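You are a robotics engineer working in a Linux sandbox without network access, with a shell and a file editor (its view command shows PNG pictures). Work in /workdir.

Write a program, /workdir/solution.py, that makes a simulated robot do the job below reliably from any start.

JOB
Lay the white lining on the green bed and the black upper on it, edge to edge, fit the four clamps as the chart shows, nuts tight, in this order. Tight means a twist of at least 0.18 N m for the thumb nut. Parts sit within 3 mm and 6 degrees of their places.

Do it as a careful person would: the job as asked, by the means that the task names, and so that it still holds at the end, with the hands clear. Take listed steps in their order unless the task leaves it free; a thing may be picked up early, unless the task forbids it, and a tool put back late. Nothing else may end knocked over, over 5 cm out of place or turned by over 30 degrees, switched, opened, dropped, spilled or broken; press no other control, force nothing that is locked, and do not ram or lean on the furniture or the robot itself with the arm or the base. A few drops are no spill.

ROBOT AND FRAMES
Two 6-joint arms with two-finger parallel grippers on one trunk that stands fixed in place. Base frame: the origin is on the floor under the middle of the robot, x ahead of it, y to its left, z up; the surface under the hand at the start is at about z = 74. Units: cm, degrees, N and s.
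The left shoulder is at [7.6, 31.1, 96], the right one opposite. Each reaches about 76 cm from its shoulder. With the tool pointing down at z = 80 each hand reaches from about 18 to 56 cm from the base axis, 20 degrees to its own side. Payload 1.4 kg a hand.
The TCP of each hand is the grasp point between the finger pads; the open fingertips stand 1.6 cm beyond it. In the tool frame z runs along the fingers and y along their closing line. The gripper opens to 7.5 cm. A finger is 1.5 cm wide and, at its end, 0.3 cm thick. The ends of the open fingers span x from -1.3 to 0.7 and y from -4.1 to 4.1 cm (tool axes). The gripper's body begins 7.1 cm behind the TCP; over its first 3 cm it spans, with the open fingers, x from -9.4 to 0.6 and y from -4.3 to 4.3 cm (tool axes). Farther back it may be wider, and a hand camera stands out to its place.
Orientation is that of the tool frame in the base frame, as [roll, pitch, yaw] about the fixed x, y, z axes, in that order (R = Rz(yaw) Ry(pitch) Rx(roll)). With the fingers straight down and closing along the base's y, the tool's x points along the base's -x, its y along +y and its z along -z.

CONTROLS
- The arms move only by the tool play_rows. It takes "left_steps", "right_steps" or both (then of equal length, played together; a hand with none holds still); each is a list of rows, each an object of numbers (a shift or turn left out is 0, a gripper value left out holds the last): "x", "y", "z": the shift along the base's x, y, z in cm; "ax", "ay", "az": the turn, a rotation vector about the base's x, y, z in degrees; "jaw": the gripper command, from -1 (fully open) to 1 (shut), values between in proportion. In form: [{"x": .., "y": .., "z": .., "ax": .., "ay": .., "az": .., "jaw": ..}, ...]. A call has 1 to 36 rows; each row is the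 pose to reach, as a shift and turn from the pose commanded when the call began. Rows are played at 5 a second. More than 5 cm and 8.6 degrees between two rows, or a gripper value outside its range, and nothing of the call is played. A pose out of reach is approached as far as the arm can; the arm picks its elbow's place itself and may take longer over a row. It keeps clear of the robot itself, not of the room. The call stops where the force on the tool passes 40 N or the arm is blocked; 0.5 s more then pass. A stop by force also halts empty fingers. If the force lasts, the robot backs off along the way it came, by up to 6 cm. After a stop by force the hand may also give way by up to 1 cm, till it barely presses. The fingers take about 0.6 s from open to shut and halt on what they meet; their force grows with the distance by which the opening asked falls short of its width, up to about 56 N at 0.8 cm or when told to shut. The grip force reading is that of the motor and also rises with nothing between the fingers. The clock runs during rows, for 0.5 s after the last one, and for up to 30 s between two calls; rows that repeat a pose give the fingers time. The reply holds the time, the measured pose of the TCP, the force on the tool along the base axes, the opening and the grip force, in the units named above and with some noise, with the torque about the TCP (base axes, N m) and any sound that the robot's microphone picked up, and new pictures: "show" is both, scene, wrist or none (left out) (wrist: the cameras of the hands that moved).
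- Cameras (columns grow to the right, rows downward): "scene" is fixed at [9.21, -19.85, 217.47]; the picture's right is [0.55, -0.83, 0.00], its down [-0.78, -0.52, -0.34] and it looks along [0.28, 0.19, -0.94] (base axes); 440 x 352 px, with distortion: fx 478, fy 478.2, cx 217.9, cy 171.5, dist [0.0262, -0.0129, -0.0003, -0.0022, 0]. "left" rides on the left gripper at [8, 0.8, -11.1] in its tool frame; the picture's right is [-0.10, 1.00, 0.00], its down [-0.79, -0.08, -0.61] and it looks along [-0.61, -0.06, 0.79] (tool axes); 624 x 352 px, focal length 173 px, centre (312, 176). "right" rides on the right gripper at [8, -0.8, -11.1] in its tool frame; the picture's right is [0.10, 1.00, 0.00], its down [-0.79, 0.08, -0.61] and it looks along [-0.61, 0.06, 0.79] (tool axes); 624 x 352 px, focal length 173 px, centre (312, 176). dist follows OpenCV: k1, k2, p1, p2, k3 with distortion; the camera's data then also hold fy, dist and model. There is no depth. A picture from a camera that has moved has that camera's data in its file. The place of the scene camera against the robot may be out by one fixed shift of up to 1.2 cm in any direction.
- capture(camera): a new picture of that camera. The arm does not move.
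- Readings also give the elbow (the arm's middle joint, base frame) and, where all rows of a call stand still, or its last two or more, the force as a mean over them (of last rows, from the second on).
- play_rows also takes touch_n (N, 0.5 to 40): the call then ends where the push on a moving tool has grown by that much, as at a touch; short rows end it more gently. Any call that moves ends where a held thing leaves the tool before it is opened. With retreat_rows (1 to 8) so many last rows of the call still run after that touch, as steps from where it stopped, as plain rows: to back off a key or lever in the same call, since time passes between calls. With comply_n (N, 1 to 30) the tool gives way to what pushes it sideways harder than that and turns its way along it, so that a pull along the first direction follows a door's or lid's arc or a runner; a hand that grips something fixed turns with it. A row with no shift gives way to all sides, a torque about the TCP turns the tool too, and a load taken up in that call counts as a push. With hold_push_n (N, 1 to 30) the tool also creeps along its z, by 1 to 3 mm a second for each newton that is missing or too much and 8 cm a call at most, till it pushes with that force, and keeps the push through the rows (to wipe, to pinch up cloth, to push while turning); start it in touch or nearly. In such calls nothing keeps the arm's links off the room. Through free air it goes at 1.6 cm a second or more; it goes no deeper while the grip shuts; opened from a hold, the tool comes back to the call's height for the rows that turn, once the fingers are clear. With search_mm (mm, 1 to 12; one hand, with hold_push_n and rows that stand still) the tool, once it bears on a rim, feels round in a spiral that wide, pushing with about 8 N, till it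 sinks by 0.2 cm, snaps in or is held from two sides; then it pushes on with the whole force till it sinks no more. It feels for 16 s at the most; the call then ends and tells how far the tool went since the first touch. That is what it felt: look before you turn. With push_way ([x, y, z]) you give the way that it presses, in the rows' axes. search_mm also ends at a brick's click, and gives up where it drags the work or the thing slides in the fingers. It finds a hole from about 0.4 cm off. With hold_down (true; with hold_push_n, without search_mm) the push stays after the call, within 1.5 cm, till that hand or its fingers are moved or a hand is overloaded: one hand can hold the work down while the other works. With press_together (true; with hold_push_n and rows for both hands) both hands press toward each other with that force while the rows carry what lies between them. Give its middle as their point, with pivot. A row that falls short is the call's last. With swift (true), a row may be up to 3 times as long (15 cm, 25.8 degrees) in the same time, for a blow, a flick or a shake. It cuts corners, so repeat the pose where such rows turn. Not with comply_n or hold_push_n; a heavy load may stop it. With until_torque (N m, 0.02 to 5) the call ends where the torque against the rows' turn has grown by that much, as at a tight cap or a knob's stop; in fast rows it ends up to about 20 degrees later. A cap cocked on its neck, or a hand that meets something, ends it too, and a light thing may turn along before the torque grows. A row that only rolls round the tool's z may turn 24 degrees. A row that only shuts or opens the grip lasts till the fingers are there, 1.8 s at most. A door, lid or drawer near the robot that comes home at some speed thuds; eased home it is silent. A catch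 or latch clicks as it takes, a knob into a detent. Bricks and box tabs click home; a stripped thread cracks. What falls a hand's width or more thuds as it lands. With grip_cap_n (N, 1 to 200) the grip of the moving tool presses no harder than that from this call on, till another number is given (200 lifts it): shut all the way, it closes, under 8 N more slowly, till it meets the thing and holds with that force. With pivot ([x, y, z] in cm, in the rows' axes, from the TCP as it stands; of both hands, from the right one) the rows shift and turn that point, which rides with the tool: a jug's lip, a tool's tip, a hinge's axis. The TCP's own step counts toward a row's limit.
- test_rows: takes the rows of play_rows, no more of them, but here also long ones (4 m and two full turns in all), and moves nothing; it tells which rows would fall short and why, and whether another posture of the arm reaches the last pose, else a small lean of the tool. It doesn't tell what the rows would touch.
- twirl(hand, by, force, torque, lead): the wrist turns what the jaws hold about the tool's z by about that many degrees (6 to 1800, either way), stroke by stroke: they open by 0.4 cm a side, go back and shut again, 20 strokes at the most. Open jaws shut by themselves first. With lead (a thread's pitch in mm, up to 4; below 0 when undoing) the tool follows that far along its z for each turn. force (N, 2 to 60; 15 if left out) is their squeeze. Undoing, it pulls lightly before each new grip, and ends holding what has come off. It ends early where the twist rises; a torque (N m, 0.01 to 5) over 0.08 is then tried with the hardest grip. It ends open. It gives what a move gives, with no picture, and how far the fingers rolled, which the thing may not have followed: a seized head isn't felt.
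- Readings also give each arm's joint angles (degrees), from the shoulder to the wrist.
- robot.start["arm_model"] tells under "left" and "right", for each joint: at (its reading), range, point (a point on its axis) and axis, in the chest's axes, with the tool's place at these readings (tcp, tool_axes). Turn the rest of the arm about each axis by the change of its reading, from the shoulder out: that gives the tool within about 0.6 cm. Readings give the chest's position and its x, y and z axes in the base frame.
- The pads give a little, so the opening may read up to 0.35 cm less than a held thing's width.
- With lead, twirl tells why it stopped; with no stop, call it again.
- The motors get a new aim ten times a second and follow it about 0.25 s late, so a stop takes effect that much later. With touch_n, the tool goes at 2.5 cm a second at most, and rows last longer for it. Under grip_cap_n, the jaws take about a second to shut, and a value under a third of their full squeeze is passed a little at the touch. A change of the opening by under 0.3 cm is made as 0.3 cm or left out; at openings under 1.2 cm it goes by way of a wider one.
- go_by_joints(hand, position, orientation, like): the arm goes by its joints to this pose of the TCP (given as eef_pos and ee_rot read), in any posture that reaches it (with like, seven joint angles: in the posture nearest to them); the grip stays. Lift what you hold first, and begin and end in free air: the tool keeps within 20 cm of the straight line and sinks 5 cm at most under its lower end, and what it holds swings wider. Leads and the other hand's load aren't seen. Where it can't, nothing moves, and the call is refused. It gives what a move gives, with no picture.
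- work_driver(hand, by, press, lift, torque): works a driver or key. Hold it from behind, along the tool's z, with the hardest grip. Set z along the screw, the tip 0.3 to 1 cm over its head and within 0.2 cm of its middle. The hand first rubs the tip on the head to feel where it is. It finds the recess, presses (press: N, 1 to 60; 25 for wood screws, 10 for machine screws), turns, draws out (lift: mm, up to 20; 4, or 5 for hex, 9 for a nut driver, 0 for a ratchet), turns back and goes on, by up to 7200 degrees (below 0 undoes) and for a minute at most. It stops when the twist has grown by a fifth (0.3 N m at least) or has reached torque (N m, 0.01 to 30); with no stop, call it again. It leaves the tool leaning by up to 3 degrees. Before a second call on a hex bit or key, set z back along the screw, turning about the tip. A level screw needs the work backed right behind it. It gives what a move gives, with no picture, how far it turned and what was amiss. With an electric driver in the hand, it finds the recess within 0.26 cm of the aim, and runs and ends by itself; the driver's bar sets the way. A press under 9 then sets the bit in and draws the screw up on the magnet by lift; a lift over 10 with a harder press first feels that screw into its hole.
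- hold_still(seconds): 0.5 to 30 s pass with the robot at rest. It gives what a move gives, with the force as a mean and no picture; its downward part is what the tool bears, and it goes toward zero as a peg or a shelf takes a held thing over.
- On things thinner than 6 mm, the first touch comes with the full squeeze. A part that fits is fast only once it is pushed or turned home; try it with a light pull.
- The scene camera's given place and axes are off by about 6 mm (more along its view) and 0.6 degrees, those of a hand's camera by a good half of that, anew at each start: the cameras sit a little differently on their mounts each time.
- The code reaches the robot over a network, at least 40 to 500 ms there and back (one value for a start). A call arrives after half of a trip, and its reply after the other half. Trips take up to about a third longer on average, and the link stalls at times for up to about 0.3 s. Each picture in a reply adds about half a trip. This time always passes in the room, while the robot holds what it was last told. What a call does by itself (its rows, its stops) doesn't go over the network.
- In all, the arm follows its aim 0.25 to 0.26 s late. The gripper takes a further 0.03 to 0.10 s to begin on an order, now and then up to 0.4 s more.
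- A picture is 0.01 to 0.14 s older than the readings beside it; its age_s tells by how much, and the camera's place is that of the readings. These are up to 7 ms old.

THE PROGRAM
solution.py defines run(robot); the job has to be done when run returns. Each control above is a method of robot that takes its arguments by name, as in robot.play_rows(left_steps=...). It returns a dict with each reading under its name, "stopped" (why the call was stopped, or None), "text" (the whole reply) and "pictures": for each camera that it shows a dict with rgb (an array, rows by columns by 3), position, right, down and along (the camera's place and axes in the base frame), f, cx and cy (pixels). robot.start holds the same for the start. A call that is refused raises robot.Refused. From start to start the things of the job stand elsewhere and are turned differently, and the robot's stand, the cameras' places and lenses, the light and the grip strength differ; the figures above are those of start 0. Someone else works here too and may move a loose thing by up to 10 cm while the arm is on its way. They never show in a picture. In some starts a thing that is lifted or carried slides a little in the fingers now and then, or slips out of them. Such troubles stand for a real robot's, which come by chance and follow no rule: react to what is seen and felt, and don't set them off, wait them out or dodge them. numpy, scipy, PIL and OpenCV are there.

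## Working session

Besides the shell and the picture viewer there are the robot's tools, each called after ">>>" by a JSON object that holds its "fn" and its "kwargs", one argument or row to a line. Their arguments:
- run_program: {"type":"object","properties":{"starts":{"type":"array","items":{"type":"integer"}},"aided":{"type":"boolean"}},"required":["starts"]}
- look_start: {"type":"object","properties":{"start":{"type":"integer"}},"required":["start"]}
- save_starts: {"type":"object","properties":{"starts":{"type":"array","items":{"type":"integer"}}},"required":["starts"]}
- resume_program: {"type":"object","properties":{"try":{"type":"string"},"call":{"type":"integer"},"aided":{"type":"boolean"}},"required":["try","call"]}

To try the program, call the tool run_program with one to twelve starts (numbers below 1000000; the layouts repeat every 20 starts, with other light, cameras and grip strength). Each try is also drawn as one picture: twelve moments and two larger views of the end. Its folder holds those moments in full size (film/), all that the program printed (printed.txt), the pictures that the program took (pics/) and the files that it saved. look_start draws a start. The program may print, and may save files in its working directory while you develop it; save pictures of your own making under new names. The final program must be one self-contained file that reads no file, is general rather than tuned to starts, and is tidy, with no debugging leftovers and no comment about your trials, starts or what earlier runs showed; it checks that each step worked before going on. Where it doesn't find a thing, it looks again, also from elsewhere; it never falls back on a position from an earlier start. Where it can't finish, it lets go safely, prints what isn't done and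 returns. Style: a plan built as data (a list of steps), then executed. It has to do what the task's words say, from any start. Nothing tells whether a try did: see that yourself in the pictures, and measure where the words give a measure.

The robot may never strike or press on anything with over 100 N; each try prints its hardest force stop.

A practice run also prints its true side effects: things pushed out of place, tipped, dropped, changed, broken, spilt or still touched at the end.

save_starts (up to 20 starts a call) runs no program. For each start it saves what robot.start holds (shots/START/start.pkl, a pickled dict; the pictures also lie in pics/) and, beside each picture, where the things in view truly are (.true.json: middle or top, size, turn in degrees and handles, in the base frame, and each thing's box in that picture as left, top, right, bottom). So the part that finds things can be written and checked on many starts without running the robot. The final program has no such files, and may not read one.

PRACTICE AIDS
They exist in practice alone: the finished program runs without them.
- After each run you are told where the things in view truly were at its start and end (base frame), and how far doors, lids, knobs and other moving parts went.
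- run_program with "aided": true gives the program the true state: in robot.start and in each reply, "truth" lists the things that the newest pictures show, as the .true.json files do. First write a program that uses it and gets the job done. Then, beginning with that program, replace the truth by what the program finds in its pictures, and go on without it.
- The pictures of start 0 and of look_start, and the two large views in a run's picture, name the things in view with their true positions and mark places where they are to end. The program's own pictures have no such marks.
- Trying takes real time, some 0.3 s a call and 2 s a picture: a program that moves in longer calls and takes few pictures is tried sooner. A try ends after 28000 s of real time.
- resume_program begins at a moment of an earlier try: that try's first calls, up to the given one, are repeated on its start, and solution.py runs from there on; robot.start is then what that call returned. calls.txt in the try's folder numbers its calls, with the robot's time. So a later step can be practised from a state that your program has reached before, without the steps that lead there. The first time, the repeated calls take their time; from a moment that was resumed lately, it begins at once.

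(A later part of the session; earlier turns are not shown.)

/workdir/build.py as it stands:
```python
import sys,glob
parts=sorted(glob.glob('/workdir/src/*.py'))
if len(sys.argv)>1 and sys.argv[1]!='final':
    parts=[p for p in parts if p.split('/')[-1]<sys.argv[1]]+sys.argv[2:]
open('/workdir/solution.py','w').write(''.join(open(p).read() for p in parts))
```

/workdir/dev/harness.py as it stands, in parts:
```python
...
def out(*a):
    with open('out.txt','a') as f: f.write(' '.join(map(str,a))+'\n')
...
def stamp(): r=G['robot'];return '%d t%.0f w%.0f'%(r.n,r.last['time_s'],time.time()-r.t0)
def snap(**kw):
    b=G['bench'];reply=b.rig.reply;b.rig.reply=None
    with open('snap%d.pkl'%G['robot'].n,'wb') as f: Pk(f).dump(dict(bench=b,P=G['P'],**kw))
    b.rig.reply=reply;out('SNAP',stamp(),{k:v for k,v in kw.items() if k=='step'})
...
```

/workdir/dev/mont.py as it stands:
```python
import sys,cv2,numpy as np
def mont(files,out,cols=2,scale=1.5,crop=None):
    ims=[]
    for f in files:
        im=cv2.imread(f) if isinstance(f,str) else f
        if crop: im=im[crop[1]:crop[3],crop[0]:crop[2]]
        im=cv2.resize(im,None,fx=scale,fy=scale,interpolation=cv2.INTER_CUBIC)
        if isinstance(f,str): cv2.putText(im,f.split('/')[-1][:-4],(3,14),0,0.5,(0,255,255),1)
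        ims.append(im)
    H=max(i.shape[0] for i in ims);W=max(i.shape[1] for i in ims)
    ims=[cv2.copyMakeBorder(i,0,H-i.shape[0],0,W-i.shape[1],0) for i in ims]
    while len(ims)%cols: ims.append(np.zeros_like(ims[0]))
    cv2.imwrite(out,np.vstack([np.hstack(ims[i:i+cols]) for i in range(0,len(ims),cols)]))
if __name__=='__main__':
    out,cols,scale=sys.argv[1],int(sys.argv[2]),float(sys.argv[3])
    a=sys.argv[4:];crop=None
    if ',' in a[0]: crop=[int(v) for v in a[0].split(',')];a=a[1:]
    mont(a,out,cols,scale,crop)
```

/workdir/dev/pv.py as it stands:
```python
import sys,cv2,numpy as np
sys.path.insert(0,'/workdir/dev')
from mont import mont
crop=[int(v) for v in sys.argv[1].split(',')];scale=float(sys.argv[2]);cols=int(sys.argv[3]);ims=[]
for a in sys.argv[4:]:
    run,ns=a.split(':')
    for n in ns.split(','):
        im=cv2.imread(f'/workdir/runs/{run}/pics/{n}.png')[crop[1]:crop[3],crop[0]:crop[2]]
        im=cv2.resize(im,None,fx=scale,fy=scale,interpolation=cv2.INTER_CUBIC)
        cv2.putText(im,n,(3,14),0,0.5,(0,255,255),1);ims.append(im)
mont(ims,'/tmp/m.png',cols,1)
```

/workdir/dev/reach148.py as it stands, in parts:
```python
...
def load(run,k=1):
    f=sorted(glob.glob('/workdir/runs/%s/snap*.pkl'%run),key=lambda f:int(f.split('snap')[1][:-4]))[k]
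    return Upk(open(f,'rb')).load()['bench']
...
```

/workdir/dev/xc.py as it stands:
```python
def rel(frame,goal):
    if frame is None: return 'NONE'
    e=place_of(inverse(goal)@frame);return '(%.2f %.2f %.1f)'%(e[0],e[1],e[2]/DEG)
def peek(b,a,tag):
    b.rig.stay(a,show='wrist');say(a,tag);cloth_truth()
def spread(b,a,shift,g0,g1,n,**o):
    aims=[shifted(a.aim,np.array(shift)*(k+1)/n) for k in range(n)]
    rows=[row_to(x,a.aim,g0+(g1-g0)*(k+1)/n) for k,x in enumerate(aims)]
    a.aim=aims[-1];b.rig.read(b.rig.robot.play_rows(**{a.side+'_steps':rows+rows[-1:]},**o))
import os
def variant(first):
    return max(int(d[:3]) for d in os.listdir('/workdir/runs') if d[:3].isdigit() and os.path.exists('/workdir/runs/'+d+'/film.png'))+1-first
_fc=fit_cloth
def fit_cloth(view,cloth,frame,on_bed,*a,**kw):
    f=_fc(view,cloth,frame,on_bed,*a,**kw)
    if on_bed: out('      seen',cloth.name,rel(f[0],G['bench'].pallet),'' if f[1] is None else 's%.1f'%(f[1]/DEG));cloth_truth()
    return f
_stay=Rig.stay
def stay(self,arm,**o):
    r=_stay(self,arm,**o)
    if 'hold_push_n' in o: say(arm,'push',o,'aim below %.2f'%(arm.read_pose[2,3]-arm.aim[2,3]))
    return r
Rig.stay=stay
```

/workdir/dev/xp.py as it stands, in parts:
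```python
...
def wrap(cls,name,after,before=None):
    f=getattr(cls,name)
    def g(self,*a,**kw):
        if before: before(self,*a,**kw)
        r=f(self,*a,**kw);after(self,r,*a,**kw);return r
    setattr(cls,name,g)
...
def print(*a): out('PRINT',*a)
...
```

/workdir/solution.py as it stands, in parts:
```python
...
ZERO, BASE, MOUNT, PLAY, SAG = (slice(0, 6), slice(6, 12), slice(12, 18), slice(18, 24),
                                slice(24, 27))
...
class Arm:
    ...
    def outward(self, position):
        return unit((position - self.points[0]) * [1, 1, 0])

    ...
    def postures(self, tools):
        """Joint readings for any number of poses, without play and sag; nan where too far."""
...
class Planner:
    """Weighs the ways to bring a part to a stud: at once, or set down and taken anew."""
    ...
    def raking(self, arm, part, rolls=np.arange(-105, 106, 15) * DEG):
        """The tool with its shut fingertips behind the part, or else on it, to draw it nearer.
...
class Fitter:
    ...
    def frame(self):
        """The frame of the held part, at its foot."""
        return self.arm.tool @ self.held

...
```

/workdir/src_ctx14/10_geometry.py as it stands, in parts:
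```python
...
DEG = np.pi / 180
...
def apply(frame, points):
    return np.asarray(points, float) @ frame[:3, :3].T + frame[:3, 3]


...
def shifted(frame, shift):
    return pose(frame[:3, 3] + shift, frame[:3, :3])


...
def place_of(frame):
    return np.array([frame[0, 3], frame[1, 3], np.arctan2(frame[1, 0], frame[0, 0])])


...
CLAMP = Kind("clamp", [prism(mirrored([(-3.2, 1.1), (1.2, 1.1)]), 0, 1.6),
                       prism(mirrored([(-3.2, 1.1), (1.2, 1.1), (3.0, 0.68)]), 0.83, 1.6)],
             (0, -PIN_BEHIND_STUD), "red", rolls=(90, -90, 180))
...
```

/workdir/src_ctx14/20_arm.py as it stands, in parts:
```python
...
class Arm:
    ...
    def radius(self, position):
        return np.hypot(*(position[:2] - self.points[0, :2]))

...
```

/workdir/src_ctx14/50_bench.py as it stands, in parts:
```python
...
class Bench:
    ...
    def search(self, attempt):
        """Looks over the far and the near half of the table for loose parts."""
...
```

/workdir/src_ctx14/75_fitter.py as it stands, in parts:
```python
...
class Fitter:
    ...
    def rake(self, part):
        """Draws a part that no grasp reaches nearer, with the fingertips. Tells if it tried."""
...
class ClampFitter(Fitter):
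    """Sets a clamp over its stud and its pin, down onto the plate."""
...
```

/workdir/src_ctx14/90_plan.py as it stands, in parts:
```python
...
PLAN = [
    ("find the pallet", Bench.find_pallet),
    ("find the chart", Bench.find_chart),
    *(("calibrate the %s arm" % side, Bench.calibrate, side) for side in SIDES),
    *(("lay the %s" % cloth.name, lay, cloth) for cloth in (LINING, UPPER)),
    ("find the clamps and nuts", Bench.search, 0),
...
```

View /workdir/runs/083_start223/film.png

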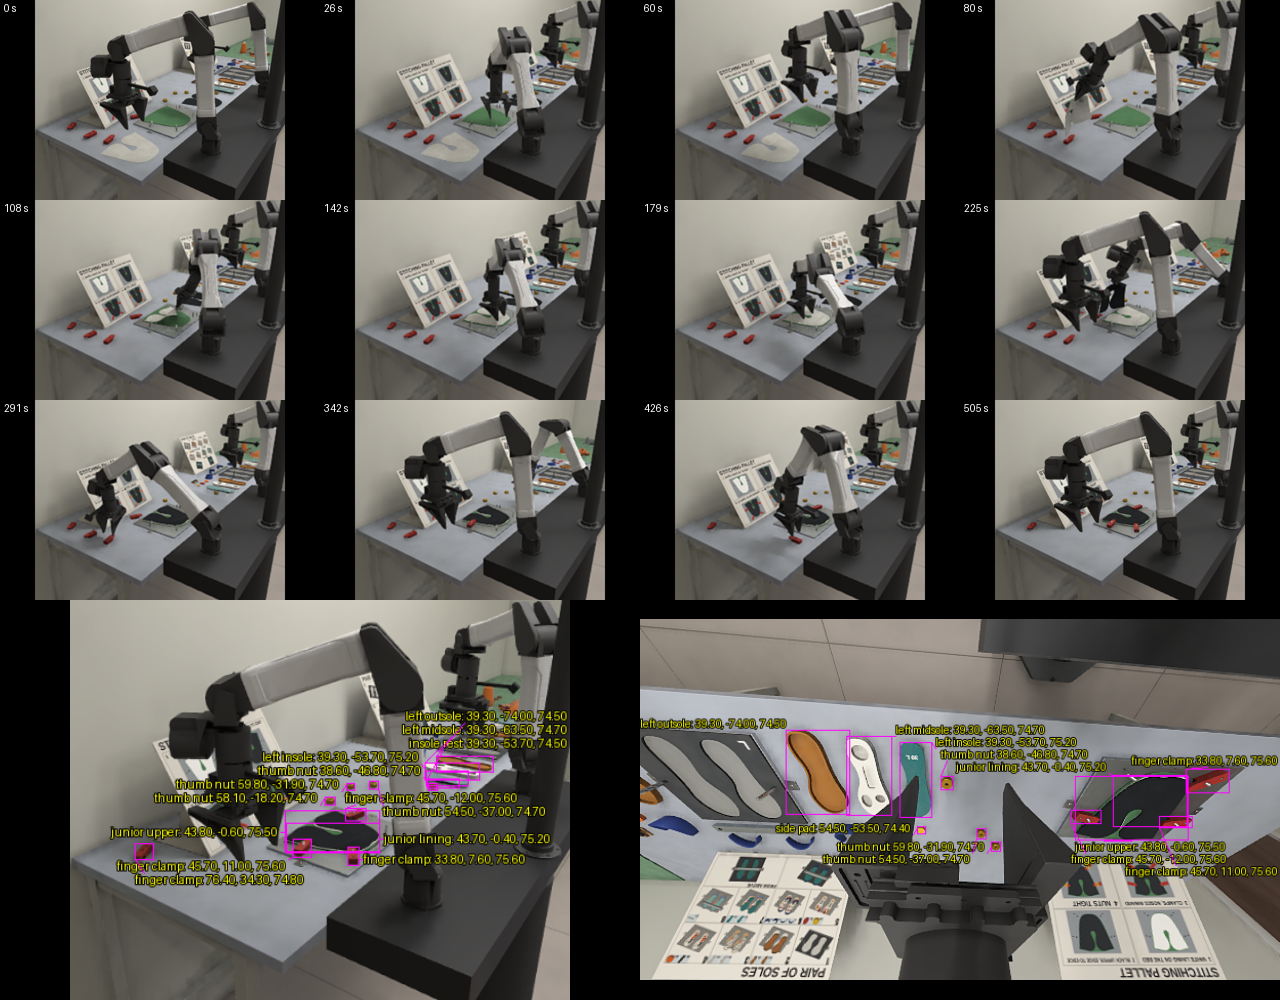

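```bash
cd /workdir && python3 dev/pv.py 0,0,624,352 0.7 3 083_start223:226_left,228_left,229_left,230_left,231_left,233_left,235_left,236_left,237_left,238_left,239_left,240_left; ls runs/083_start223/pics | grep png | tr '\n' ' ' | sed 's/.png//g'; ls -d runs/*start203 runs/*start103 runs/*start3 runs/*start23 runs/*start123 runs/*start143 2>/dev/null; cat dev/harness.py
```

```text
000_left 000_right 000_scene 001_left 001_right 002_left 002_right 005_left 007_left 008_left 010_left 011_left 013_left 016_right 017_right 019_right 020_right 021_right 023_right 024_left 024_right 027_left 033_left 038_left 044_left 048_left 052_left 057_left 086_left 093_left 097_left 102_left 103_left 106_left 107_left 107_right 110_right 115_right 120_right 125_right 128_right 133_right 138_right 146_right 147_left 147_right 149_left 153_left 156_left 165_left 168_right 179_right 180_right 184_right 189_right 198_right 200_left 211_left 212_left 216_left 219_left 225_left 226_left 226_right 228_left 228_right 229_left 229_right 230_left 230_right 231_left 231_right 233_left 235_left 235_right 236_left 236_right 237_left 237_right 238_left 238_right 239_left 239_right 240_left 240_right runs/027_start3
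runs/046_start3
runs/057_start3
runs/058_start3
runs/059_start3
runs/061_start3
runs/062_start3
runs/063_start3
runs/065_start3
runs/066_start3
runs/067_start103
runs/074_start123
runs/075_start123
runs/076_start103
runs/077_start143
runs/078_start203


# ================================================================ development harness
import pickle, time, traceback, io
np.set_printoptions(precision=2,suppress=True,linewidth=220)
def out(*a):
    with open('out.txt','a') as f: f.write(' '.join(map(str,a))+'\n')
class Logged:
    def __init__(s,robot,base=0):
        s._r=robot;s.n=base;s.start=robot.start;s.Refused=robot.Refused;s.t0=time.time();s.last=robot.start;s.truth=robot.start.get('truth',[]);s.calls=[]
    def __getattr__(s,name):
        f=getattr(s._r,name)
        def g(**kw):
            if time.time()-s.t0>globals().get('WALL',4200): raise RuntimeError('wall')
            r=f(**kw);s.n+=1
            if 'time_s' in r: s.last=r
            if r.get('truth') and r.get('pictures'): s.truth=r['truth']
            extra=[l[:260] for l in r['text'].split('\n') if l and not l.startswith(('left_','right_','time_s','chest','left joints','right joints','pictures','left picture','right picture'))]
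            if extra or r.get('stopped'): out('   !',s.n,name,r.get('stopped'),extra)
            if 'time_s' in r: open('calls2.txt','a').write('%d %.1f %s L %.2f %.0f R %.2f %.0f\n'%(s.n,r['time_s'],name,r['left_finger_gap'],r['left_grip_force'],r['right_finger_gap'],r['right_grip_force']))
            return r
        return g
class Pk(pickle.Pickler):
    def persistent_id(s,o):
        if isinstance(o,Logged): return 'ROBOT'
        if isinstance(o,Kind) and o.roll: return '%s.fallen[%d]'%(o.name.upper(),o.upright.fallen.index(o))
        if isinstance(o,(type,Kind,Cloth)) or callable(o):
            for k,v in globals().items():
                if v is o: return k
class Upk(pickle.Unpickler):
    def persistent_load(s,k): return G['robot'] if k=='ROBOT' else eval(k)
G={'views':[]}
def stamp(): r=G['robot'];return '%d t%.0f w%.0f'%(r.n,r.last['time_s'],time.time()-r.t0)
def snap(**kw):
    b=G['bench'];reply=b.rig.reply;b.rig.reply=None
    with open('snap%d.pkl'%G['robot'].n,'wb') as f: Pk(f).dump(dict(bench=b,P=G['P'],**kw))
    b.rig.reply=reply;out('SNAP',stamp(),{k:v for k,v in kw.items() if k=='step'})
def say(arm,tag='',*more):
    T=arm.tool;Q=inverse(G['bench'].pallet)@T if G['bench'].pallet is not None else T
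    out(stamp(),tag,arm.side[0],Q[:3,3],'yaw %.1f tilt'%(yaw_of(Q)/DEG),Q[:2,2]/DEG,'F',arm.force,'M',arm.moment,'gap',arm.gap,arm.grip,*more)
def truths(name): return [t for t in G['robot'].truth if name in t['name']]
def to_world(frame): return G['bench'].pallet@inverse(flat_pose(G['P'],0))@frame
def true_frame(t): return to_world(flat_pose([*t['centre'][:2],t['yaw']*DEG+np.pi],t['centre'][2]-t['size'][2]/2)@pose([0.1*('clamp' in t['name']),0,0]))
def true_part(kind,near):
    ts=truths('finger clamp' if kind is CLAMP else 'thumb nut')
    if ts: return min(ts,key=lambda t:np.linalg.norm(true_frame(t)[:3,3]-near))
OWN=np.array([(9.3,-10.9),(9.3,10.9),(-8.8,4.8),(-8.8,-4.8)])
def cloth_truth():
    for t in truths('junior'):
        c=np.array(t['own_corners'])
        if abs(t['centre'][1]-G['P'][1])<15: out('      TRUE',t['name'][7:],(c[:,:2]-G['P'][:2]-OWN).round(1).tolist(),c[:,2],'top',t['top_z'],'open',t['lies_open'],'c',(np.array(t['centre'][:2])-G['P'][:2]-[1,0]).round(1))
def true_place(name):
    c=np.array(truths(name)[0]['own_corners'])[:,:2];m=OWN.mean(0);s=(OWN-m).T@(c-c.mean(0))
    yaw=np.arctan2(s[0,1]-s[1,0],s[0,0]+s[1,1]);return to_world(flat_pose(np.r_[c.mean(0)-turn([0,0,yaw])[:2,:2]@m,yaw],0))
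def brief(step): return '%s %s'%(step[:3].round(2),(step[3:]/DEG).round(1))
_look=Bench.look
def look(self,arm,view=None,*a,**kw):
    view=view or self.rig.view(arm);C0=view.camera;cov=view.covariance;n=len(arm.sightings)
    v=_look(self,arm,view,*a,**kw)
    say(arm,'look','| cam moved',brief(difference(v.camera,C0)),'used' if len(arm.sightings)>n else 'UNUSED')
    G["robot"].truth=G["robot"].truth
    G['views'].append(dict(n=G['robot'].n,side=arm.side,pic=dict(rgb=v.rgb.astype(np.uint8),f=v.focal,cx=v.centre[0],cy=v.centre[1]),prior=C0,cov=cov,cam=v.camera,mount=v.mount,gap=arm.gap,truth=G['robot'].truth,P=G['P'],pallet=self.pallet,joints=arm.joints,play=arm.play,errors=arm.errors))
    return v
Bench.look=look
def setup(robot):
    if robot.start['time_s']>1:
        tr_,call=open('/workdir/dev/resume.txt').read().split()[:2]
        G['robot']=Logged(robot,int(call))
        st=Upk(open('/workdir/runs/%s/snap%s.pkl'%(tr_,call),'rb')).load()
        G['bench'],G['P']=st['bench'],st['P'];G['bench'].rig.reply=robot.start
        if not hasattr(G['bench'],'may_have_fallen'): G['bench'].may_have_fallen=set()
        for p in G['bench'].loose:
            if not hasattr(p,'beliefs'): p.beliefs={p.kind.upright:0.05}
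        return st
    G['robot']=Logged(robot);G['bench']=Bench(Rig(G['robot']));G['P']=np.zeros(3)
    for t in robot.start.get('truth',[]):
        if 'lining' in t['name']: G['P']=np.array([t['centre'][0]+2.5,t['centre'][1]-31.48,0])
        if 'upper' in t['name']: G['P']=np.array([t['centre'][0]+2.5,t['centre'][1]+31.52,0])
    return {}
def run(robot):
    st=setup(robot)
    try: experiment(G['bench'],st)
    except Exception: out(traceback.format_exc()[-1500:])
    out('END',stamp())
    pickle.dump(G['views'],open('views.pkl','wb'))
```

View /tmp/m.png

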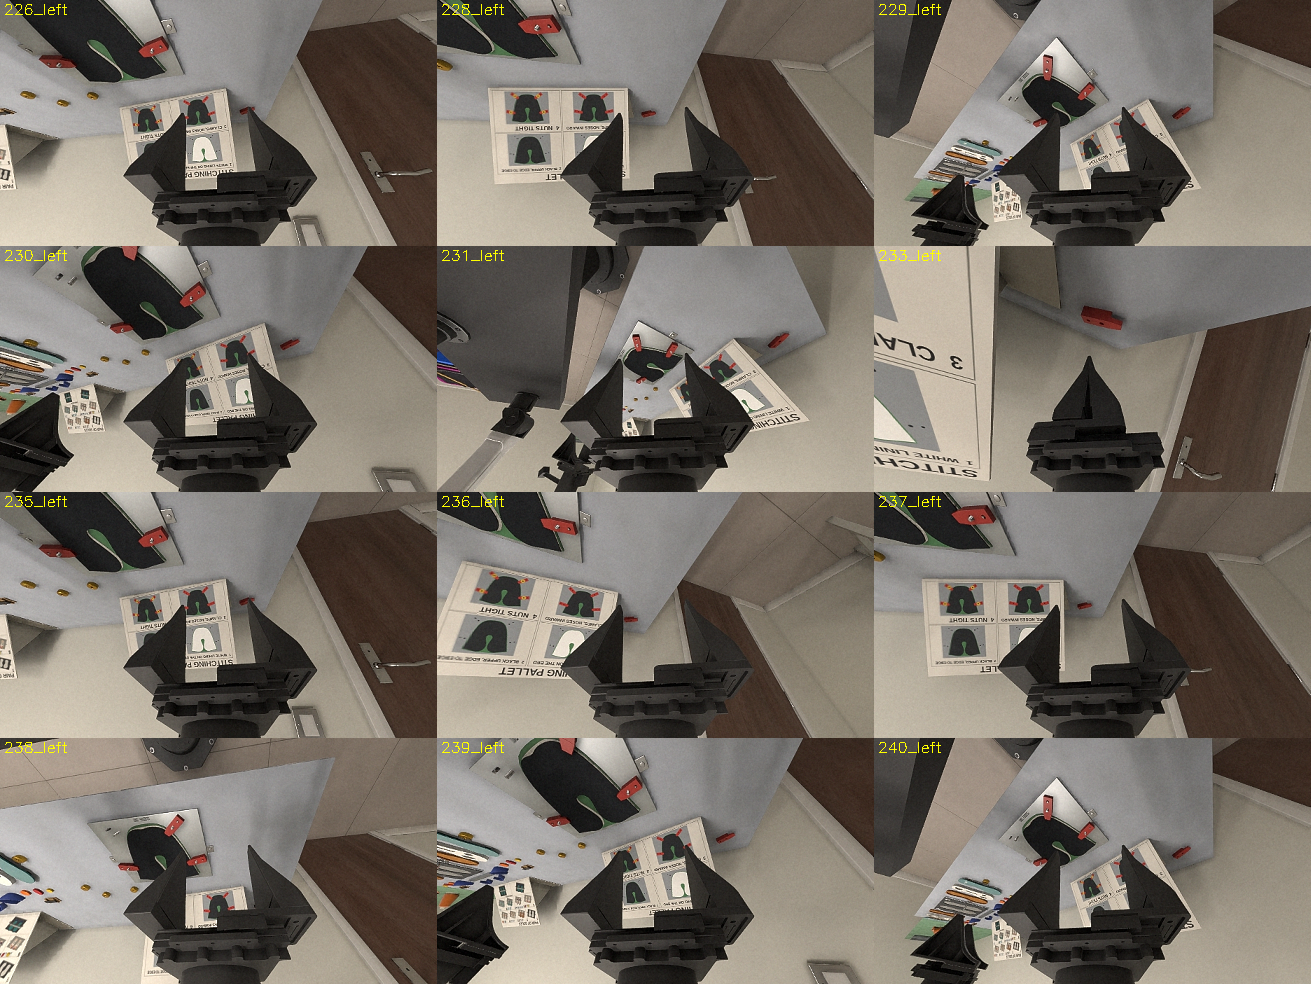

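```bash
cd /workdir && cat dev/x20.py; cat dev/xp.py | head -80; grep -l -i rak dev/*.py; cat src/32_parts.py
```

```text
def experiment(b,st):
    for number,(name,action,*arguments) in enumerate(PLAN):
        if number<=st.get('step',-1): continue
        if name==os.environ.get('X',STOP): break
        action(b,*arguments);out('DONE',stamp(),name)
        if 'lay' in name: cloth_truth()
        if number>2: snap(step=number)
STOP=''
def gname(g):
    t=g.tool;return 'y%.0fp%.0f%s'%(yaw_of(t)/DEG,np.arcsin(t[:2,2]@[np.cos(yaw_of(t)),np.sin(yaw_of(t))])/DEG,'' if np.allclose(g.tool,g.before) else 's%.0f'%(wrapped(yaw_of(g.before)-yaw_of(t))/DEG))
def pal(p): return apply(inverse(G['bench'].pallet),p)
def part_truth(kind,frame,tag):
    t=true_part(kind,frame[:3,3])
    if t is None: out('      ',tag,'no truth');return
    f=true_frame(t);e=difference(frame,f)
    out('      ',tag,'est-true',e[:3],'yaw %.1f'%(e[5]/DEG) if kind is CLAMP else '','true at',pal(f[:3,3]),'tilt',t.get('tilt'))
def wrap(cls,name,after,before=None):
    f=getattr(cls,name)
    def g(self,*a,**kw):
        if before: before(self,*a,**kw)
        r=f(self,*a,**kw);after(self,r,*a,**kw);return r
    setattr(cls,name,g)
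def _move(self,m):
    if self.kind.roll and not any(p.kind is self.kind for p in self.bench.loose): return
    out(stamp(),'PLAN',self.kind.name,self.index,'known',[(p.kind.name[0]+(str(p.kind.roll) if p.kind.roll else ''),*pal(p.position)[:2].round(),'S' if p.sure else '?') for p in self.bench.loose].__repr__().replace('np.float64','').replace('(','').replace('.0)','').replace("'",'').replace(',',''))
    if m: out('    MOVE',m.arm.side[0],gname(m.grasp)+('TIP' if m.grasp.tips else ''),pal(m.frame[:3,3])[:2],'->','seat' if m.rest is None else pal(m.rest[:3,3])[:2],'cost %.1f'%m.cost)
wrap(Planner,'best_move',_move)
wrap(Fitter,'find_again',lambda s,r,m:out(stamp(),'NOT AS PLANNED') if r is None else part_truth(s.kind,r,'found'))
def _held(s,r,view):
    out(stamp(),'HELD',None if r is None else brief(difference(s.grasp.tool@r,np.eye(4))),'gap',s.arm.gap,'z %.2f'%(s.arm.tool@(inverse(s.grasp.tool) if r is None else r))[2,3])
    if r is not None: part_truth(s.kind,s.arm.tool@r,'held')
    G['views'].append(dict(n=G['robot'].n,held=True,kind=s.kind.name,grasp=s.grasp.tool,side=s.arm.side,pic=dict(rgb=view.rgb.astype(np.uint8),f=view.focal,cx=view.centre[0],cy=view.centre[1]),cov=view.covariance,cam=view.camera,mount=view.mount,gap=s.arm.gap,truth=G['robot'].truth,P=G['P'],pallet=s.bench.pallet))
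wrap(Fitter,'see_held',_held)
def where(s,tag):
    e=difference(s.arm.tool@s.held,s.bench.seat(s.index,PLATE_Z))
    out(stamp(),tag,e[:3],'yaw %.1f'%(e[5]/DEG) if s.kind is CLAMP else 'yaw %.0f'%(place_of(s.arm.tool@s.held)[2]/DEG),'F',s.arm.force,'Mz',s.arm.moment[2],'gap',s.arm.gap,s.arm.grip)
wrap(Fitter,'take',lambda s,r,m:out(stamp(),'TAKE',r,s.arm.gap))
wrap(Fitter,'offer',lambda s,r,*a:out(stamp(),'SLID') if r is None else where(s,'offer goal %s'%difference(r,s.bench.seat(s.index,0))[:2]))
wrap(Fitter,'lower',lambda s,r,*a:where(s,'lower %s'%r))
wrap(Fitter,'tap',lambda s,r,top,spot:out(stamp(),'tap',spot,'landed',r,'z %.2f'%(s.height-STUD_TOP_Z)))
wrap(Fitter,'twist',lambda s,r,ax,a,*b,**k:where(s,'twist %.0f'%(a/DEG)))
wrap(NutFitter,'mount',lambda s,r,*a:where(s,'STARTED %s'%r))
wrap(NutFitter,'swing',lambda s,r,*a,**k:where(s,'swing %s'%r) if a[1]<3 or not r else None)
def _done(s,r):
    out(stamp(),'FITTED',s.kind.name,s.index);part_truth(s.kind,s.bench.seat(s.index,PLATE_Z+1.6*(s.kind is NUT)),'seat');cloth_truth()
wrap(Fitter,'run',_done)
wrap(Layer,'slide',lambda s,r,*a:out(stamp(),'SLID cloth'))
wrap(Layer,'smooth',lambda s,r,*a:out(stamp(),'SMOOTHED'))
wrap(Layer,'put_down',lambda s,r,*a,**k:out(stamp(),'LET GO'))
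def print(*a): out('PRINT',*a)
wrap(Fitter,'rake',lambda s,r,p:out(stamp(),'RAKE',r,(inverse(s.bench.pallet)@p.frame)[:2,3],'true',[(t['centre'],t['yaw']) for t in truths('clamp') if t['centre'][0]>58]))
wrap(Planner,'raking',lambda s,r,arm,p,*a:out(stamp(),'raking',None if r is None else ('lean %.0f roll %.0f beyond %.1f'%(np.arccos(-r[0][2,2])/DEG,r[2]/DEG,arm.radius(apply(r[0],[.3,0,1.6]))-arm.radius(p.position)))))
dev/x22.py
dev/xp.py


def solid_outline(solids, spacing=0.25):
    """The silhouette of convex solids that together make one thing."""
    def outline(eye):
        toward = unit(eye - solids[0].mean(0))
        first = unit(cross(np.array([0.31, 0.57, 0.02]), toward))
        plane = np.column_stack([first, cross(toward, first)])

        def seen(points):
            return 100 * (points - eye) @ plane / ((eye - points) @ toward)[:, None]
        rims = [solid[cv2.convexHull(seen(solid).astype(np.float32), returnPoints=False)[:, 0]]
                for solid in solids]
        found = []
        for rim in rims:
            sides = np.roll(rim, -1, 0) - rim
            counts = np.maximum(np.linalg.norm(sides, axis=1) / spacing, 1).astype(int)
            shares = np.concatenate([(np.arange(count) + 0.5) / count for count in counts])
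            sides = np.repeat(sides, counts, 0)
            points = np.repeat(rim, counts, 0) + sides * shares[:, None]
            free = np.ones(len(points), bool)
            for other in rims:
                if other is not rim:
                    free &= depth_inside(seen(other), seen(points)) < (-0.02 if found else 0.02)
            found.append(np.hstack([points, unit(sides)])[free])
        return np.hsplit(np.vstack(found), 2)
    return outline


def colour_mask(view, kind):
    red, green, blue = cv2.split(cv2.GaussianBlur(view.rgb, (0, 0), 0.7))
    if kind is CLAMP:
        return (red > 1.3 * green + 10) & (np.abs(green - blue) < 0.33 * (red - green))
    return (green > 1.3 * blue + 6) & (red > 1.03 * green) & (red < 1.7 * green)


class Patch:
    """A window on the pixels of one colour, for comparing them with a part's silhouette."""

    def __init__(self, view, kind, mask, low, high):
        self.view, self.kind = view, kind
        self.low = np.maximum(low, 0).astype(int)
        window = np.s_[self.low[1]:int(max(high[1], 1)), self.low[0]:int(max(high[0], 1))]
        self.free = view.hidden[window] == 0
        self.mask = mask[window] & self.free

    def compare(self, frame):
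        """How well a part in this pose fits, and the shift in pixels to the colour near it."""
        shape = np.zeros(self.mask.shape, np.uint8)
        for solid in self.kind.solids:
            pixels = self.view.project(apply(frame, solid))[0] - self.low
            cv2.fillConvexPoly(shape, cv2.convexHull(np.round(pixels * 16).astype(np.int32)), 1,
                               shift=4)
        whole = shape.sum()
        size = 2 * int(0.3 * np.sqrt(whole)) + 3
        near = self.mask & (cv2.dilate(shape, np.ones((size, size), np.uint8)) > 0)
        shape = (shape > 0) & self.free
        if not near.any() or shape.sum() < 0.3 * whole:
            return 0.0, np.zeros(2)
        shift = np.argwhere(near).mean(0) - np.argwhere(shape).mean(0)
        return (near & shape).sum() / (near | shape).sum(), shift[::-1]

    def settle(self, frame):
        """Slides a standing part onto the colour near it."""
        for _ in range(3):
            middle = apply(frame, [0, 0, self.kind.height / 2])
            pixel = self.view.project(middle)[0] + self.compare(frame)[1]
            frame = shifted(frame, np.nan_to_num(self.view.on_plane(pixel, middle[2]) - middle))
        return self.compare(frame)[0], frame


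def hole_darkness(view, kind, frame):
    """How much darker than the face round them the part's holes look, 0 to 1; None if unseen."""
    darkness = []
    for mouth in frame @ kind.mouths:
        middle, ring = (view.project(apply(mouth, at_height(circle(radius, 8), 0)))[0]
                        for radius in (0.12, 0.7))
        facing = mouth[:3, 2] @ unit(view.camera[:3, 3] - mouth[:3, 3])
        if facing > 0.3 and view.shows(middle).all():
            inner, outer = (view.sample(view.rgb, pixels)[:, 0] for pixels in (middle, ring))
            darkness.append(1 - inner.min() / max(np.median(outer), 1))
    return min(darkness, default=None)


class Part:
    """A clamp or a nut, with how well its outline and its holes were seen.

    Its beliefs tell how well each way of lying has fitted it over the views so far.
    """

    def __init__(self, kind, frame, match=1.0, holes=1.0):
        self.kind, self.frame, self.match, self.holes = kind, frame, match, holes
        self.beliefs = {kind.upright: 0.05}

    @property
    def position(self):
        return self.frame[:3, 3]

    @property
    def score(self):
        return self.match + np.clip(self.holes, 0, 0.4)

    @property
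    def sure(self):
        return self.match > 0.7 and self.holes > 0.2

    def is_at(self, position, within):
        return np.hypot(*(self.position - position)[:2]) < within

    def in_plain_sight(self, view):
        pixels, depth = view.project(apply(self.frame, self.kind.corners))
        return (view.shows(pixels).all() and depth.min() > 3
                and np.linalg.norm(self.position - view.camera[:3, 3]) < 30)


def fit_part(view, kind, frame, spread, reaches):
    """The part near this frame, as the picture shows it.

    One on its side may well show no hole; then its outline has to fit all the better.
    """
    body = Body(frame, solid_outline(kind.solids), kind.channel, spread)
    fit(view, [body], reaches, move_camera=False)
    match = body.matched / max(body.in_view, 0.4 * len(body.points))
    holes = hole_darkness(view, kind, body.frame)
    if holes is None:
        holes = match - 0.65 if abs(kind.roll) == 90 else 0
    return Part(kind, body.frame, match, holes)


def find_parts(view, kinds, floor):
    """For each thing in the picture that may be of these kinds, its readings, the best first.

    The kinds are all of one colour; floor gives a place's height.
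    """
    mask = colour_mask(view, kinds[0])
    _, labels, boxes, middles = cv2.connectedComponentsWithStats(
        (mask & (view.hidden == 0)).astype(np.uint8))
    parts = []
    for label, kind in itertools.product(np.flatnonzero(boxes[1:, 4] > 25) + 1, kinds):
        middle = view.on_plane(middles[label], TABLE_Z + kind.height / 2)
        if not np.linalg.norm(middle - view.camera[:3, 3]) < 60:
            continue
        pixels = view.project(apply(pose(middle), kind.corners))[0]
        usual = cv2.contourArea(cv2.convexHull(pixels.astype(np.float32)))
        if not 0.3 * usual < boxes[label, 4] < 4 * usual:
            continue
        seeds = [middles[label]]
        if boxes[label, 4] > 1.3 * usual:
            sizes, ways = np.linalg.eigh(np.cov(np.argwhere(labels == label)[:, ::-1].T))
            seeds += [seeds[0] + side * np.sqrt(sizes[1]) * ways[:, 1] for side in (1, -1)]
        border = np.sqrt(usual)
        patch = Patch(view, kind, mask, boxes[label, :2] - border,
                      boxes[label, :2] + boxes[label, 2:4] + border)
        z = floor(middle)
        for seed in np.nan_to_num(view.on_plane(np.array(seeds), z + kind.height / 2)):
            yaws = [0] if kind.round else np.arange(0, 180, 20) * DEG
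            overlap, frame = max((patch.settle(flat_pose([*seed[:2], yaw], z)) for yaw in yaws),
                                 key=lambda found: found[0])
            if overlap > 0.5:
                turns = (0, np.pi) if kind.upright is CLAMP else (0,)
                parts += [fit_part(view, kind, patch.settle(frame @ flat_pose([0, 0, angle], 0))[1],
                                   flat_spread(1.0, 0.3 * (not kind.round)),
                                   (max(border // 7, 3), 3, 2, 2))
                          for angle in turns]
    things = []
    for part in sorted(parts, key=lambda part: -part.score):
        readings = next((thing for thing in things if part.is_at(thing[0].position, 2.2)), None)
        if readings:
            readings.append(part)
        elif part.match > 0.55:
            things.append([part])
    return things


def likeliest(readings, view, known):
    """The reading of a thing that fits this view and the earlier ones; a near view counts more.

    A nut looks the same from both sides, so it is taken to face the way that it did.
    """
    share = 1 / (1 + np.sum((readings[0].position - view.camera[:3, 3]) ** 2) / 15 ** 2)
    beliefs = {kind: (1 - share) * old for kind, old in (known or readings[0]).beliefs.items()}
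    best = {part.kind: part for part in reversed(readings)}
    for kind, part in best.items():
        beliefs[kind] = beliefs.get(kind, 0) + share * part.score
    part = best.get(max(beliefs, key=beliefs.get), known or readings[0])
    if known and known.kind is NUT_UPSIDE_DOWN and part.kind is NUT:
        part.kind = NUT_UPSIDE_DOWN
    if known and known.kind is part.kind:
        if known.sure and not part.sure:
            part = known
        elif part.kind is NUT_ON_RIM and part.frame[:3, 0] @ known.frame[:3, 0] < 0:
            part.frame = part.frame @ flat_pose([0, 0, np.pi], 0)
    part.beliefs = beliefs
    return part


def find_chart(views, pallet):
    """The chart's frame, from its cream foot and sides against the table; None if unseen."""
    foot = [(np.array([0, y, 0]), CHART_FACE, np.array([-1, 0, 0])) for y in np.arange(-20, 21, 2)]
    sides = [(run * CHART_FACE + [0, side * CHART_HALF_WIDTH, 0], np.array([0, -side, 0]),
              np.array([0, side, 0])) for side in (1, -1) for run in np.arange(1, 7)]
    edge, inward, outward = map(np.array, zip(*foot, *sides))
    pairs = np.vstack([edge + 0.9 * inward, edge + 0.9 * outward])
    grid = np.mgrid[12:36:0.5, -30:30:0.7].reshape(2, -1).T
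    places = apply(pallet, at_height(grid, TABLE_Z))
    best = (0.35, None)
    for yaw in place_of(pallet)[2] + np.arange(-24, 25, 2) * DEG:
        points = places[:, None] + pairs @ turn([0, 0, yaw]).T
        contrast = 0
        for view in views:
            pixels, depth = view.project(points)
            warmth = np.where(view.shows(pixels) & (depth > 3),
                              view.sample(view.channels["steel"], pixels), np.nan)
            inner, outer = np.hsplit(warmth, 2)
            contrast += np.nan_to_num(np.clip((inner - outer) / 25, -1, 1)).mean(1) / len(views)
        if contrast.max() > best[0]:
            best = (contrast.max(), pose(places[contrast.argmax()], turn([0, 0, yaw])))
    return best[1]
```

```bash
cd /workdir && cat dev/x22.py; cat > dev/x35.py <<'E'
WALL=900
wrap(Fitter,'recognise',lambda s,r,v,k:out(stamp(),'recognise',None if r is None else ('match %.2f holes %.2f'%(r.match,r.holes),r.kind.roll,r.position,'radius %.1f'%s.arm.radius(r.position)),'known',k.position,k.kind.roll))
def experiment(b,st):
    if st.get('step',-1)<0:
        for name,action,*a in PLAN[:4]: action(b,*a)
        snap(step=3)
    f=ClampFitter(b,1)
    for attempt in range(4):
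        b.search(attempt)
        far=[p for p in b.loose if p.kind.upright is CLAMP and b.arms[0].radius(p.position)>60]
        out(stamp(),'FAR',[(p.position,'m%.2f h%.2f r%.1f'%(p.match,p.holes,b.arms[0].radius(p.position))) for p in far],'chart',place_of(b.chart))
        snap(step=4)
        if not far: continue
        f.rake(far[0])
        if not any(p.kind.upright is CLAMP and b.arms[0].radius(p.position)>60 for p in b.loose) and not b.bare_spots: break
E
python3 build.py 99 dev/harness.py dev/xc.py dev/xp.py dev/xk.py dev/x35.py; grep -n "start203" -r runs/078_start203/printed.txt | head -2; grep -o "finger clamp middle \[7[0-9][^]]*\]" -r runs/078* runs/076* runs/077* 2>/dev/null | head
```

```text
def experiment(b,st):
    b.find_pallet();b.find_chart();b.calibrate('left');b.search(0)
    f=ClampFitter(b,2);a=b.arms[0]
    far=max((p for p in b.loose if p.kind is CLAMP and f.planner.raking(a,p) is not None),key=lambda p:a.radius(p.position))
    out('far',far.position,a.radius(far.position),(a.postures(f.planner.raking(a,far))/DEG).round())
    _press=Rig.press
    def press(self,arm,*x,**o):
        r=_press(self,arm,*x,show='wrist',**o);say(arm,'pressed',[(t['centre'],t['yaw']) for t in truths('clamp') if t['centre'][0]>58]);return r
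    Rig.press=press
    _relax=Rig.relax
    def relax(self,arm,**o): say(arm,'dragged');return _relax(self,arm,**o)
    Rig.relax=relax
    f.rake(far)
    out([(p.position,p.sure) for p in b.loose if p.kind is CLAMP])
```

>>> {"fn": "run_program", "kwargs": {
  "starts": [223,203],
  "aided": true
}}

```text
start 223: the program ran to its end; ended at 61 s after 17 calls; force stops 0; side effects: none; picture: runs/084_start223/film.png
truly, at the start (base frame, cm): junior lining middle [40.2, 31.0, 74.1], its own corners [[48.5, 20.1, 74.1], [48.5, 41.9, 74.1], [30.4, 35.8, 74.1], [30.4, 26.2, 74.1]], 100% lying open; junior upper middle [40.2, -32.0, 74.2], its own corners [[48.5, -42.9, 74.2], [48.5, -21.1, 74.2], [30.4, -27.2, 74.2], [30.4, -36.8, 74.2]], 100% lying open; finger clamp middle [58.0, 8.2, 74.8], turned 61.0 degrees; finger clamp middle [52.8, 32.3, 74.8], turned 101.0 degrees; finger clamp middle [76.4, 34.3, 74.8], turned -61.0 degrees; finger clamp middle [62.8, 34.7, 74.8], turned -92.0 degrees; thumb nut middle [38.6, -46.8, 74.7], turned -60.0 degrees; thumb nut middle [58.1, -18.2, 74.7], turned -63.0 degrees; thumb nut middle [59.8, -31.9, 74.7], turned -108.0 degrees; thumb nut middle [54.5, -37.0, 74.7], turned 166.0 degrees; left insole middle [39.3, -53.7, 75.2], turned -90.0 degrees; insole rest middle [39.3, -53.7, 74.5], turned -90.0 degrees; side pad middle [54.5, -53.5, 74.4], turned -90.0 degrees
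truly, at the end (base frame, cm): junior lining middle [40.2, 31.0, 74.1], its own corners [[48.5, 20.1, 74.1], [48.5, 41.9, 74.1], [30.4, 35.8, 74.1], [30.4, 26.2, 74.1]], 100% lying open; junior upper middle [40.2, -32.0, 74.2], its own corners [[48.5, -42.9, 74.2], [48.5, -21.1, 74.2], [30.4, -27.2, 74.2], [30.4, -36.8, 74.2]], 100% lying open; finger clamp middle [58.0, 8.2, 74.8], turned 61.0 degrees; finger clamp middle [52.8, 32.3, 74.8], turned 101.0 degrees; finger clamp middle [76.4, 34.3, 74.8], turned -61.0 degrees; finger clamp middle [62.8, 34.7, 74.8], turned -92.0 degrees; thumb nut middle [38.6, -46.8, 74.7], turned -60.0 degrees; thumb nut middle [58.1, -18.2, 74.7], turned -63.0 degrees; thumb nut middle [59.8, -31.9, 74.7], turned -108.0 degrees; thumb nut middle [54.5, -37.0, 74.7], turned 166.0 degrees; left insole middle [39.3, -53.7, 75.2], turned -90.0 degrees; insole rest middle [39.3, -53.7, 74.5], turned -90.0 degrees; chart middle [73.5, 6.0, 87.3], turned -85.0 degrees; side pad middle [54.5, -53.5, 74.4], turned -90.0 degrees; ball pad middle [54.5, -59.0, 74.4], turned -90.0 degrees; left midsole middle [39.3, -63.5, 74.7], turned -90.0 degrees

start 203: the program ran to its end; ended at 59 s after 17 calls; force stops 0; side effects: none; picture: runs/084_start203/film.png
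truly, at the start (base frame, cm): junior lining middle [40.2, 31.0, 74.1], its own corners [[48.5, 20.1, 74.1], [48.5, 41.9, 74.1], [30.4, 35.8, 74.1], [30.4, 26.2, 74.1]], 100% lying open; junior upper middle [40.2, -32.0, 74.2], its own corners [[48.5, -42.9, 74.2], [48.5, -21.1, 74.2], [30.4, -27.2, 74.2], [30.4, -36.8, 74.2]], 100% lying open; finger clamp middle [58.0, 8.2, 74.8], turned 61.0 degrees; finger clamp middle [52.8, 32.3, 74.8], turned 101.0 degrees; finger clamp middle [76.4, 34.3, 74.8], turned -61.0 degrees; finger clamp middle [62.8, 34.7, 74.8], turned -92.0 degrees; thumb nut middle [38.6, -46.8, 74.7], turned -60.0 degrees; thumb nut middle [58.1, -18.2, 74.7], turned -63.0 degrees; thumb nut middle [59.8, -31.9, 74.7], turned -108.0 degrees; thumb nut middle [54.5, -37.0, 74.7], turned 166.0 degrees
truly, at the end (base frame, cm): junior lining middle [40.2, 31.0, 74.1], its own corners [[48.5, 20.1, 74.1], [48.5, 41.9, 74.1], [30.4, 35.8, 74.1], [30.4, 26.2, 74.1]], 100% lying open; junior upper middle [40.2, -32.0, 74.2], its own corners [[48.5, -42.9, 74.2], [48.5, -21.1, 74.2], [30.4, -27.2, 74.2], [30.4, -36.8, 74.2]], 100% lying open; finger clamp middle [58.0, 8.2, 74.8], turned 61.0 degrees; finger clamp middle [52.8, 32.3, 74.8], turned 101.0 degrees; finger clamp middle [76.4, 34.3, 74.8], turned -61.0 degrees; finger clamp middle [62.8, 34.7, 74.8], turned -92.0 degrees; thumb nut middle [38.6, -46.8, 74.7], turned -60.0 degrees; thumb nut middle [58.1, -18.2, 74.7], turned -63.0 degrees; thumb nut middle [59.8, -31.9, 74.7], turned -108.0 degrees; thumb nut middle [54.5, -37.0, 74.7], turned 166.0 degrees; left insole middle [39.3, -53.7, 75.2], turned -90.0 degrees; chart middle [73.5, 6.0, 87.3], turned -85.0 degrees; side pad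 middle [54.5, -53.5, 74.4], turned -90.0 degrees; ball pad middle [54.5, -59.0, 74.4], turned -90.0 degrees; left midsole middle [39.3, -63.5, 74.7], turned -90.0 degrees; shank middle [60.7, -59.0, 75.2], turned 0.0 degrees
```

```bash
cd /workdir; for d in runs/084*; do echo $d; grep -v ' look ' $d/out.txt | cut -c1-260 | tail -22; done
```

```text
runs/084_start203
SNAP 16 t56 w73 {'step': 3}
17 t59 w77 FAR [(array([75.43, 34.86, 74.  ]), 'm1.00 h0.16 r69.6')] chart [63.36  4.64  0.13]
SNAP 17 t59 w77 {'step': 4}
Traceback (most recent call last):
  File "solution.py", line 2543, in run
    try: experiment(G['bench'],st)
         ~~~~~~~~~~^^^^^^^^^^^^^^^
  File "solution.py", line 2652, in experiment
    f.rake(far[0])
    ~~~~~~^^^^^^^^
  File "solution.py", line 2582, in g
    r=f(self,*a,**kw);after(self,r,*a,**kw);return r
  File "solution.py", line 2171, in rake
    raking = self.planner.raking(arm, part)
             ^^^^^^^^^^^^^^^^^^^
AttributeError: 'NoneType' object has no attribute 'raking'

END 17 t59 w77
runs/084_start223
SNAP 16 t57 w74 {'step': 3}
17 t60 w78 FAR [(array([76.28, 35.61, 74.  ]), 'm0.86 h0.17 r70.5')] chart [63.29  5.69  0.1 ]
SNAP 17 t60 w78 {'step': 4}
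Traceback (most recent call last):
  File "solution.py", line 2543, in run
    try: experiment(G['bench'],st)
         ~~~~~~~~~~^^^^^^^^^^^^^^^
  File "solution.py", line 2652, in experiment
    f.rake(far[0])
    ~~~~~~^^^^^^^^
  File "solution.py", line 2582, in g
    r=f(self,*a,**kw);after(self,r,*a,**kw);return r
  File "solution.py", line 2171, in rake
    raking = self.planner.raking(arm, part)
             ^^^^^^^^^^^^^^^^^^^
AttributeError: 'NoneType' object has no attribute 'raking'

END 17 t60 w78
```

```bash
cd /workdir && cat > /tmp/rk.py <<'E'
import sys,time;sys.path.insert(0,'/workdir')
import solution as S
from solution import *
S.G['robot']=None
for run in ('084_start223','084_start203'):
    b=Upk(open('/workdir/runs/%s/snap17.pkl'%run,'rb')).load()['bench'];S.G['bench']=b
    a=b.arms[0];pl=Planner(b,CLAMP,1)
    far=max((p for p in b.loose if p.kind is CLAMP),key=lambda p:a.radius(p.position))
    print(run,'pallet',place_of(b.pallet),'shoulder',a.points[0],'base',a.errors[BASE][:3],a.errors[BASE][3:]/DEG,'zero',a.errors[ZERO]/DEG)
    print('links',a.links,np.abs(a.links),a.wrist_to_tcp,'limits',a.limits/DEG)
    f0=far.frame.copy()
    S.out=lambda *a:None;S.stamp=lambda:''
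    for d in np.arange(-2,2.6,0.5):
        far.frame=shifted(f0,d*a.outward(f0[:3,3]))
        r=pl.raking(a,far)
        print('  r %.1f'%a.radius(far.position),None if r is None else ('lean %.0f roll %.0f beyond %.1f'%(np.arccos(-r[0][2,2])/DEG,r[2]/DEG,a.radius(apply(r[0],[.3,0,1.6]))-a.radius(far.position)),(a.postures(r[0])/DEG).round()))
E
python3 /tmp/rk.py; grep -n "FINGERTIPS =\|^TIP\|^FINGER\|def hand_points" -A6 src/10_geometry.py | head -60
```

```text
163:FINGER = np.array([(-4.656, 0.202, -3.255), (-0.580, -0.020, 1.370), (0.565, 0.056, 1.689),
164-                   (0.703, 0.265, 1.543), (0.717, 0.736, -1.177), (0.735, 2.396, -5.205)])
165:TIP = 1.6
166:FINGERTIPS = pose([0.3, 0, TIP])
167-FULL_GAP = 7.5
168-
169-
170:def hand_points(gap):
171-    """Points all over the hand's outside, in the tool frame, closer together at the fingers."""
172-    finger = np.array([(0.7, 2.7, -5.4), (0.7, 0.75, -1.2), (0.7, 0.3, 1.65), (-0.6, 0.3, 1.5),
173-                       (-4.7, 1.3, -3.3), (-9.6, 2.7, -5.4)]) + [0, gap / 2, 0]
174-    edges = [np.linspace(*finger[k:k + 2], count) for k, count in enumerate((2, 4, 3, 7, 3))]
175-    body = [(-9.4, 4.6, -7), (0.6, 4.6, -7), (-9, 4.6, -12), (-12.5, 4, -15.5), (-12.5, 4, -22),
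176-            (10.3, 1.8, -12.3), (8.8, 1.8, -10.8), (9.6, 0, -11.5), (5, 2, -9)]
```

```bash
cd /workdir && sed -i 's/^import solution as S/import importlib;S=importlib.import_module("solution")/' /tmp/rk.py; python3 /tmp/rk.py 2>&1 | tail -40; grep -n "__main__\|^run(" solution.py
```

```text
(no output)
```

```bash
cd /workdir && rm -f out.txt; sed -i 's/^S.G\[.robot.\]=None/S.G["robot"]=None;from builtins import print/' /tmp/rk.py; python3 /tmp/rk.py 2>&1 | tail -40
```

```text
084_start223 pallet [42.47 -0.63  0.03] shoulder [ 6.02 30.01 91.91] base [-0.4  -1.64 -0.42] [-0.07 -0.9   0.78] zero [-0.2   0.41 -0.07  1.61  2.45 -1.14]
links [ 4.09+2.j   26.4 +0.j   24.5 -6.01j  7.41+0.j  ] [ 4.55 26.4  25.23  7.41] [ 4.4  -0.01 16.63] limits [[-148.  173.]
 [ -88.  118.]
 [   2.  175.]
 [ -88.   88.]
 [   2.  178.]
 [-118.  118.]]
  r 68.5 ('lean 48 roll 45 beyond 0.3', array([-8., 81., 35., 15., 84., 43.]))
  r 69.0 None
  r 69.5 None
  r 70.0 None
  r 70.5 None
  r 71.0 None
  r 71.5 None
  r 72.0 None
  r 72.5 None
  r 73.0 None
084_start203 pallet [42.48 -0.82  0.02] shoulder [ 5.98 30.   91.91] base [-0.16 -1.42 -0.51] [-0.09 -0.88  0.32] zero [-0.08  0.51 -0.33  1.79  2.45 -0.85]
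links [ 4.09+2.j   26.4 +0.01j 24.49-5.99j  7.4 -0.01j] [ 4.55 26.4  25.21  7.4 ] [ 4.39 -0.01 16.63] limits [[-148.  173.]
 [ -88.  118.]
 [   2.  175.]
 [ -88.   88.]
 [   2.  178.]
 [-118.  118.]]
  r 67.6 ('lean 48 roll 30 beyond 0.6', array([-7., 78., 40., 13., 85., 28.]))
  r 68.1 ('lean 48 roll 30 beyond 0.6', array([-7., 81., 34., 16., 85., 28.]))
  r 68.6 None
  r 69.1 None
  r 69.6 None
  r 70.1 None
  r 70.6 None
  r 71.1 None
  r 71.6 None
  r 72.1 None
```

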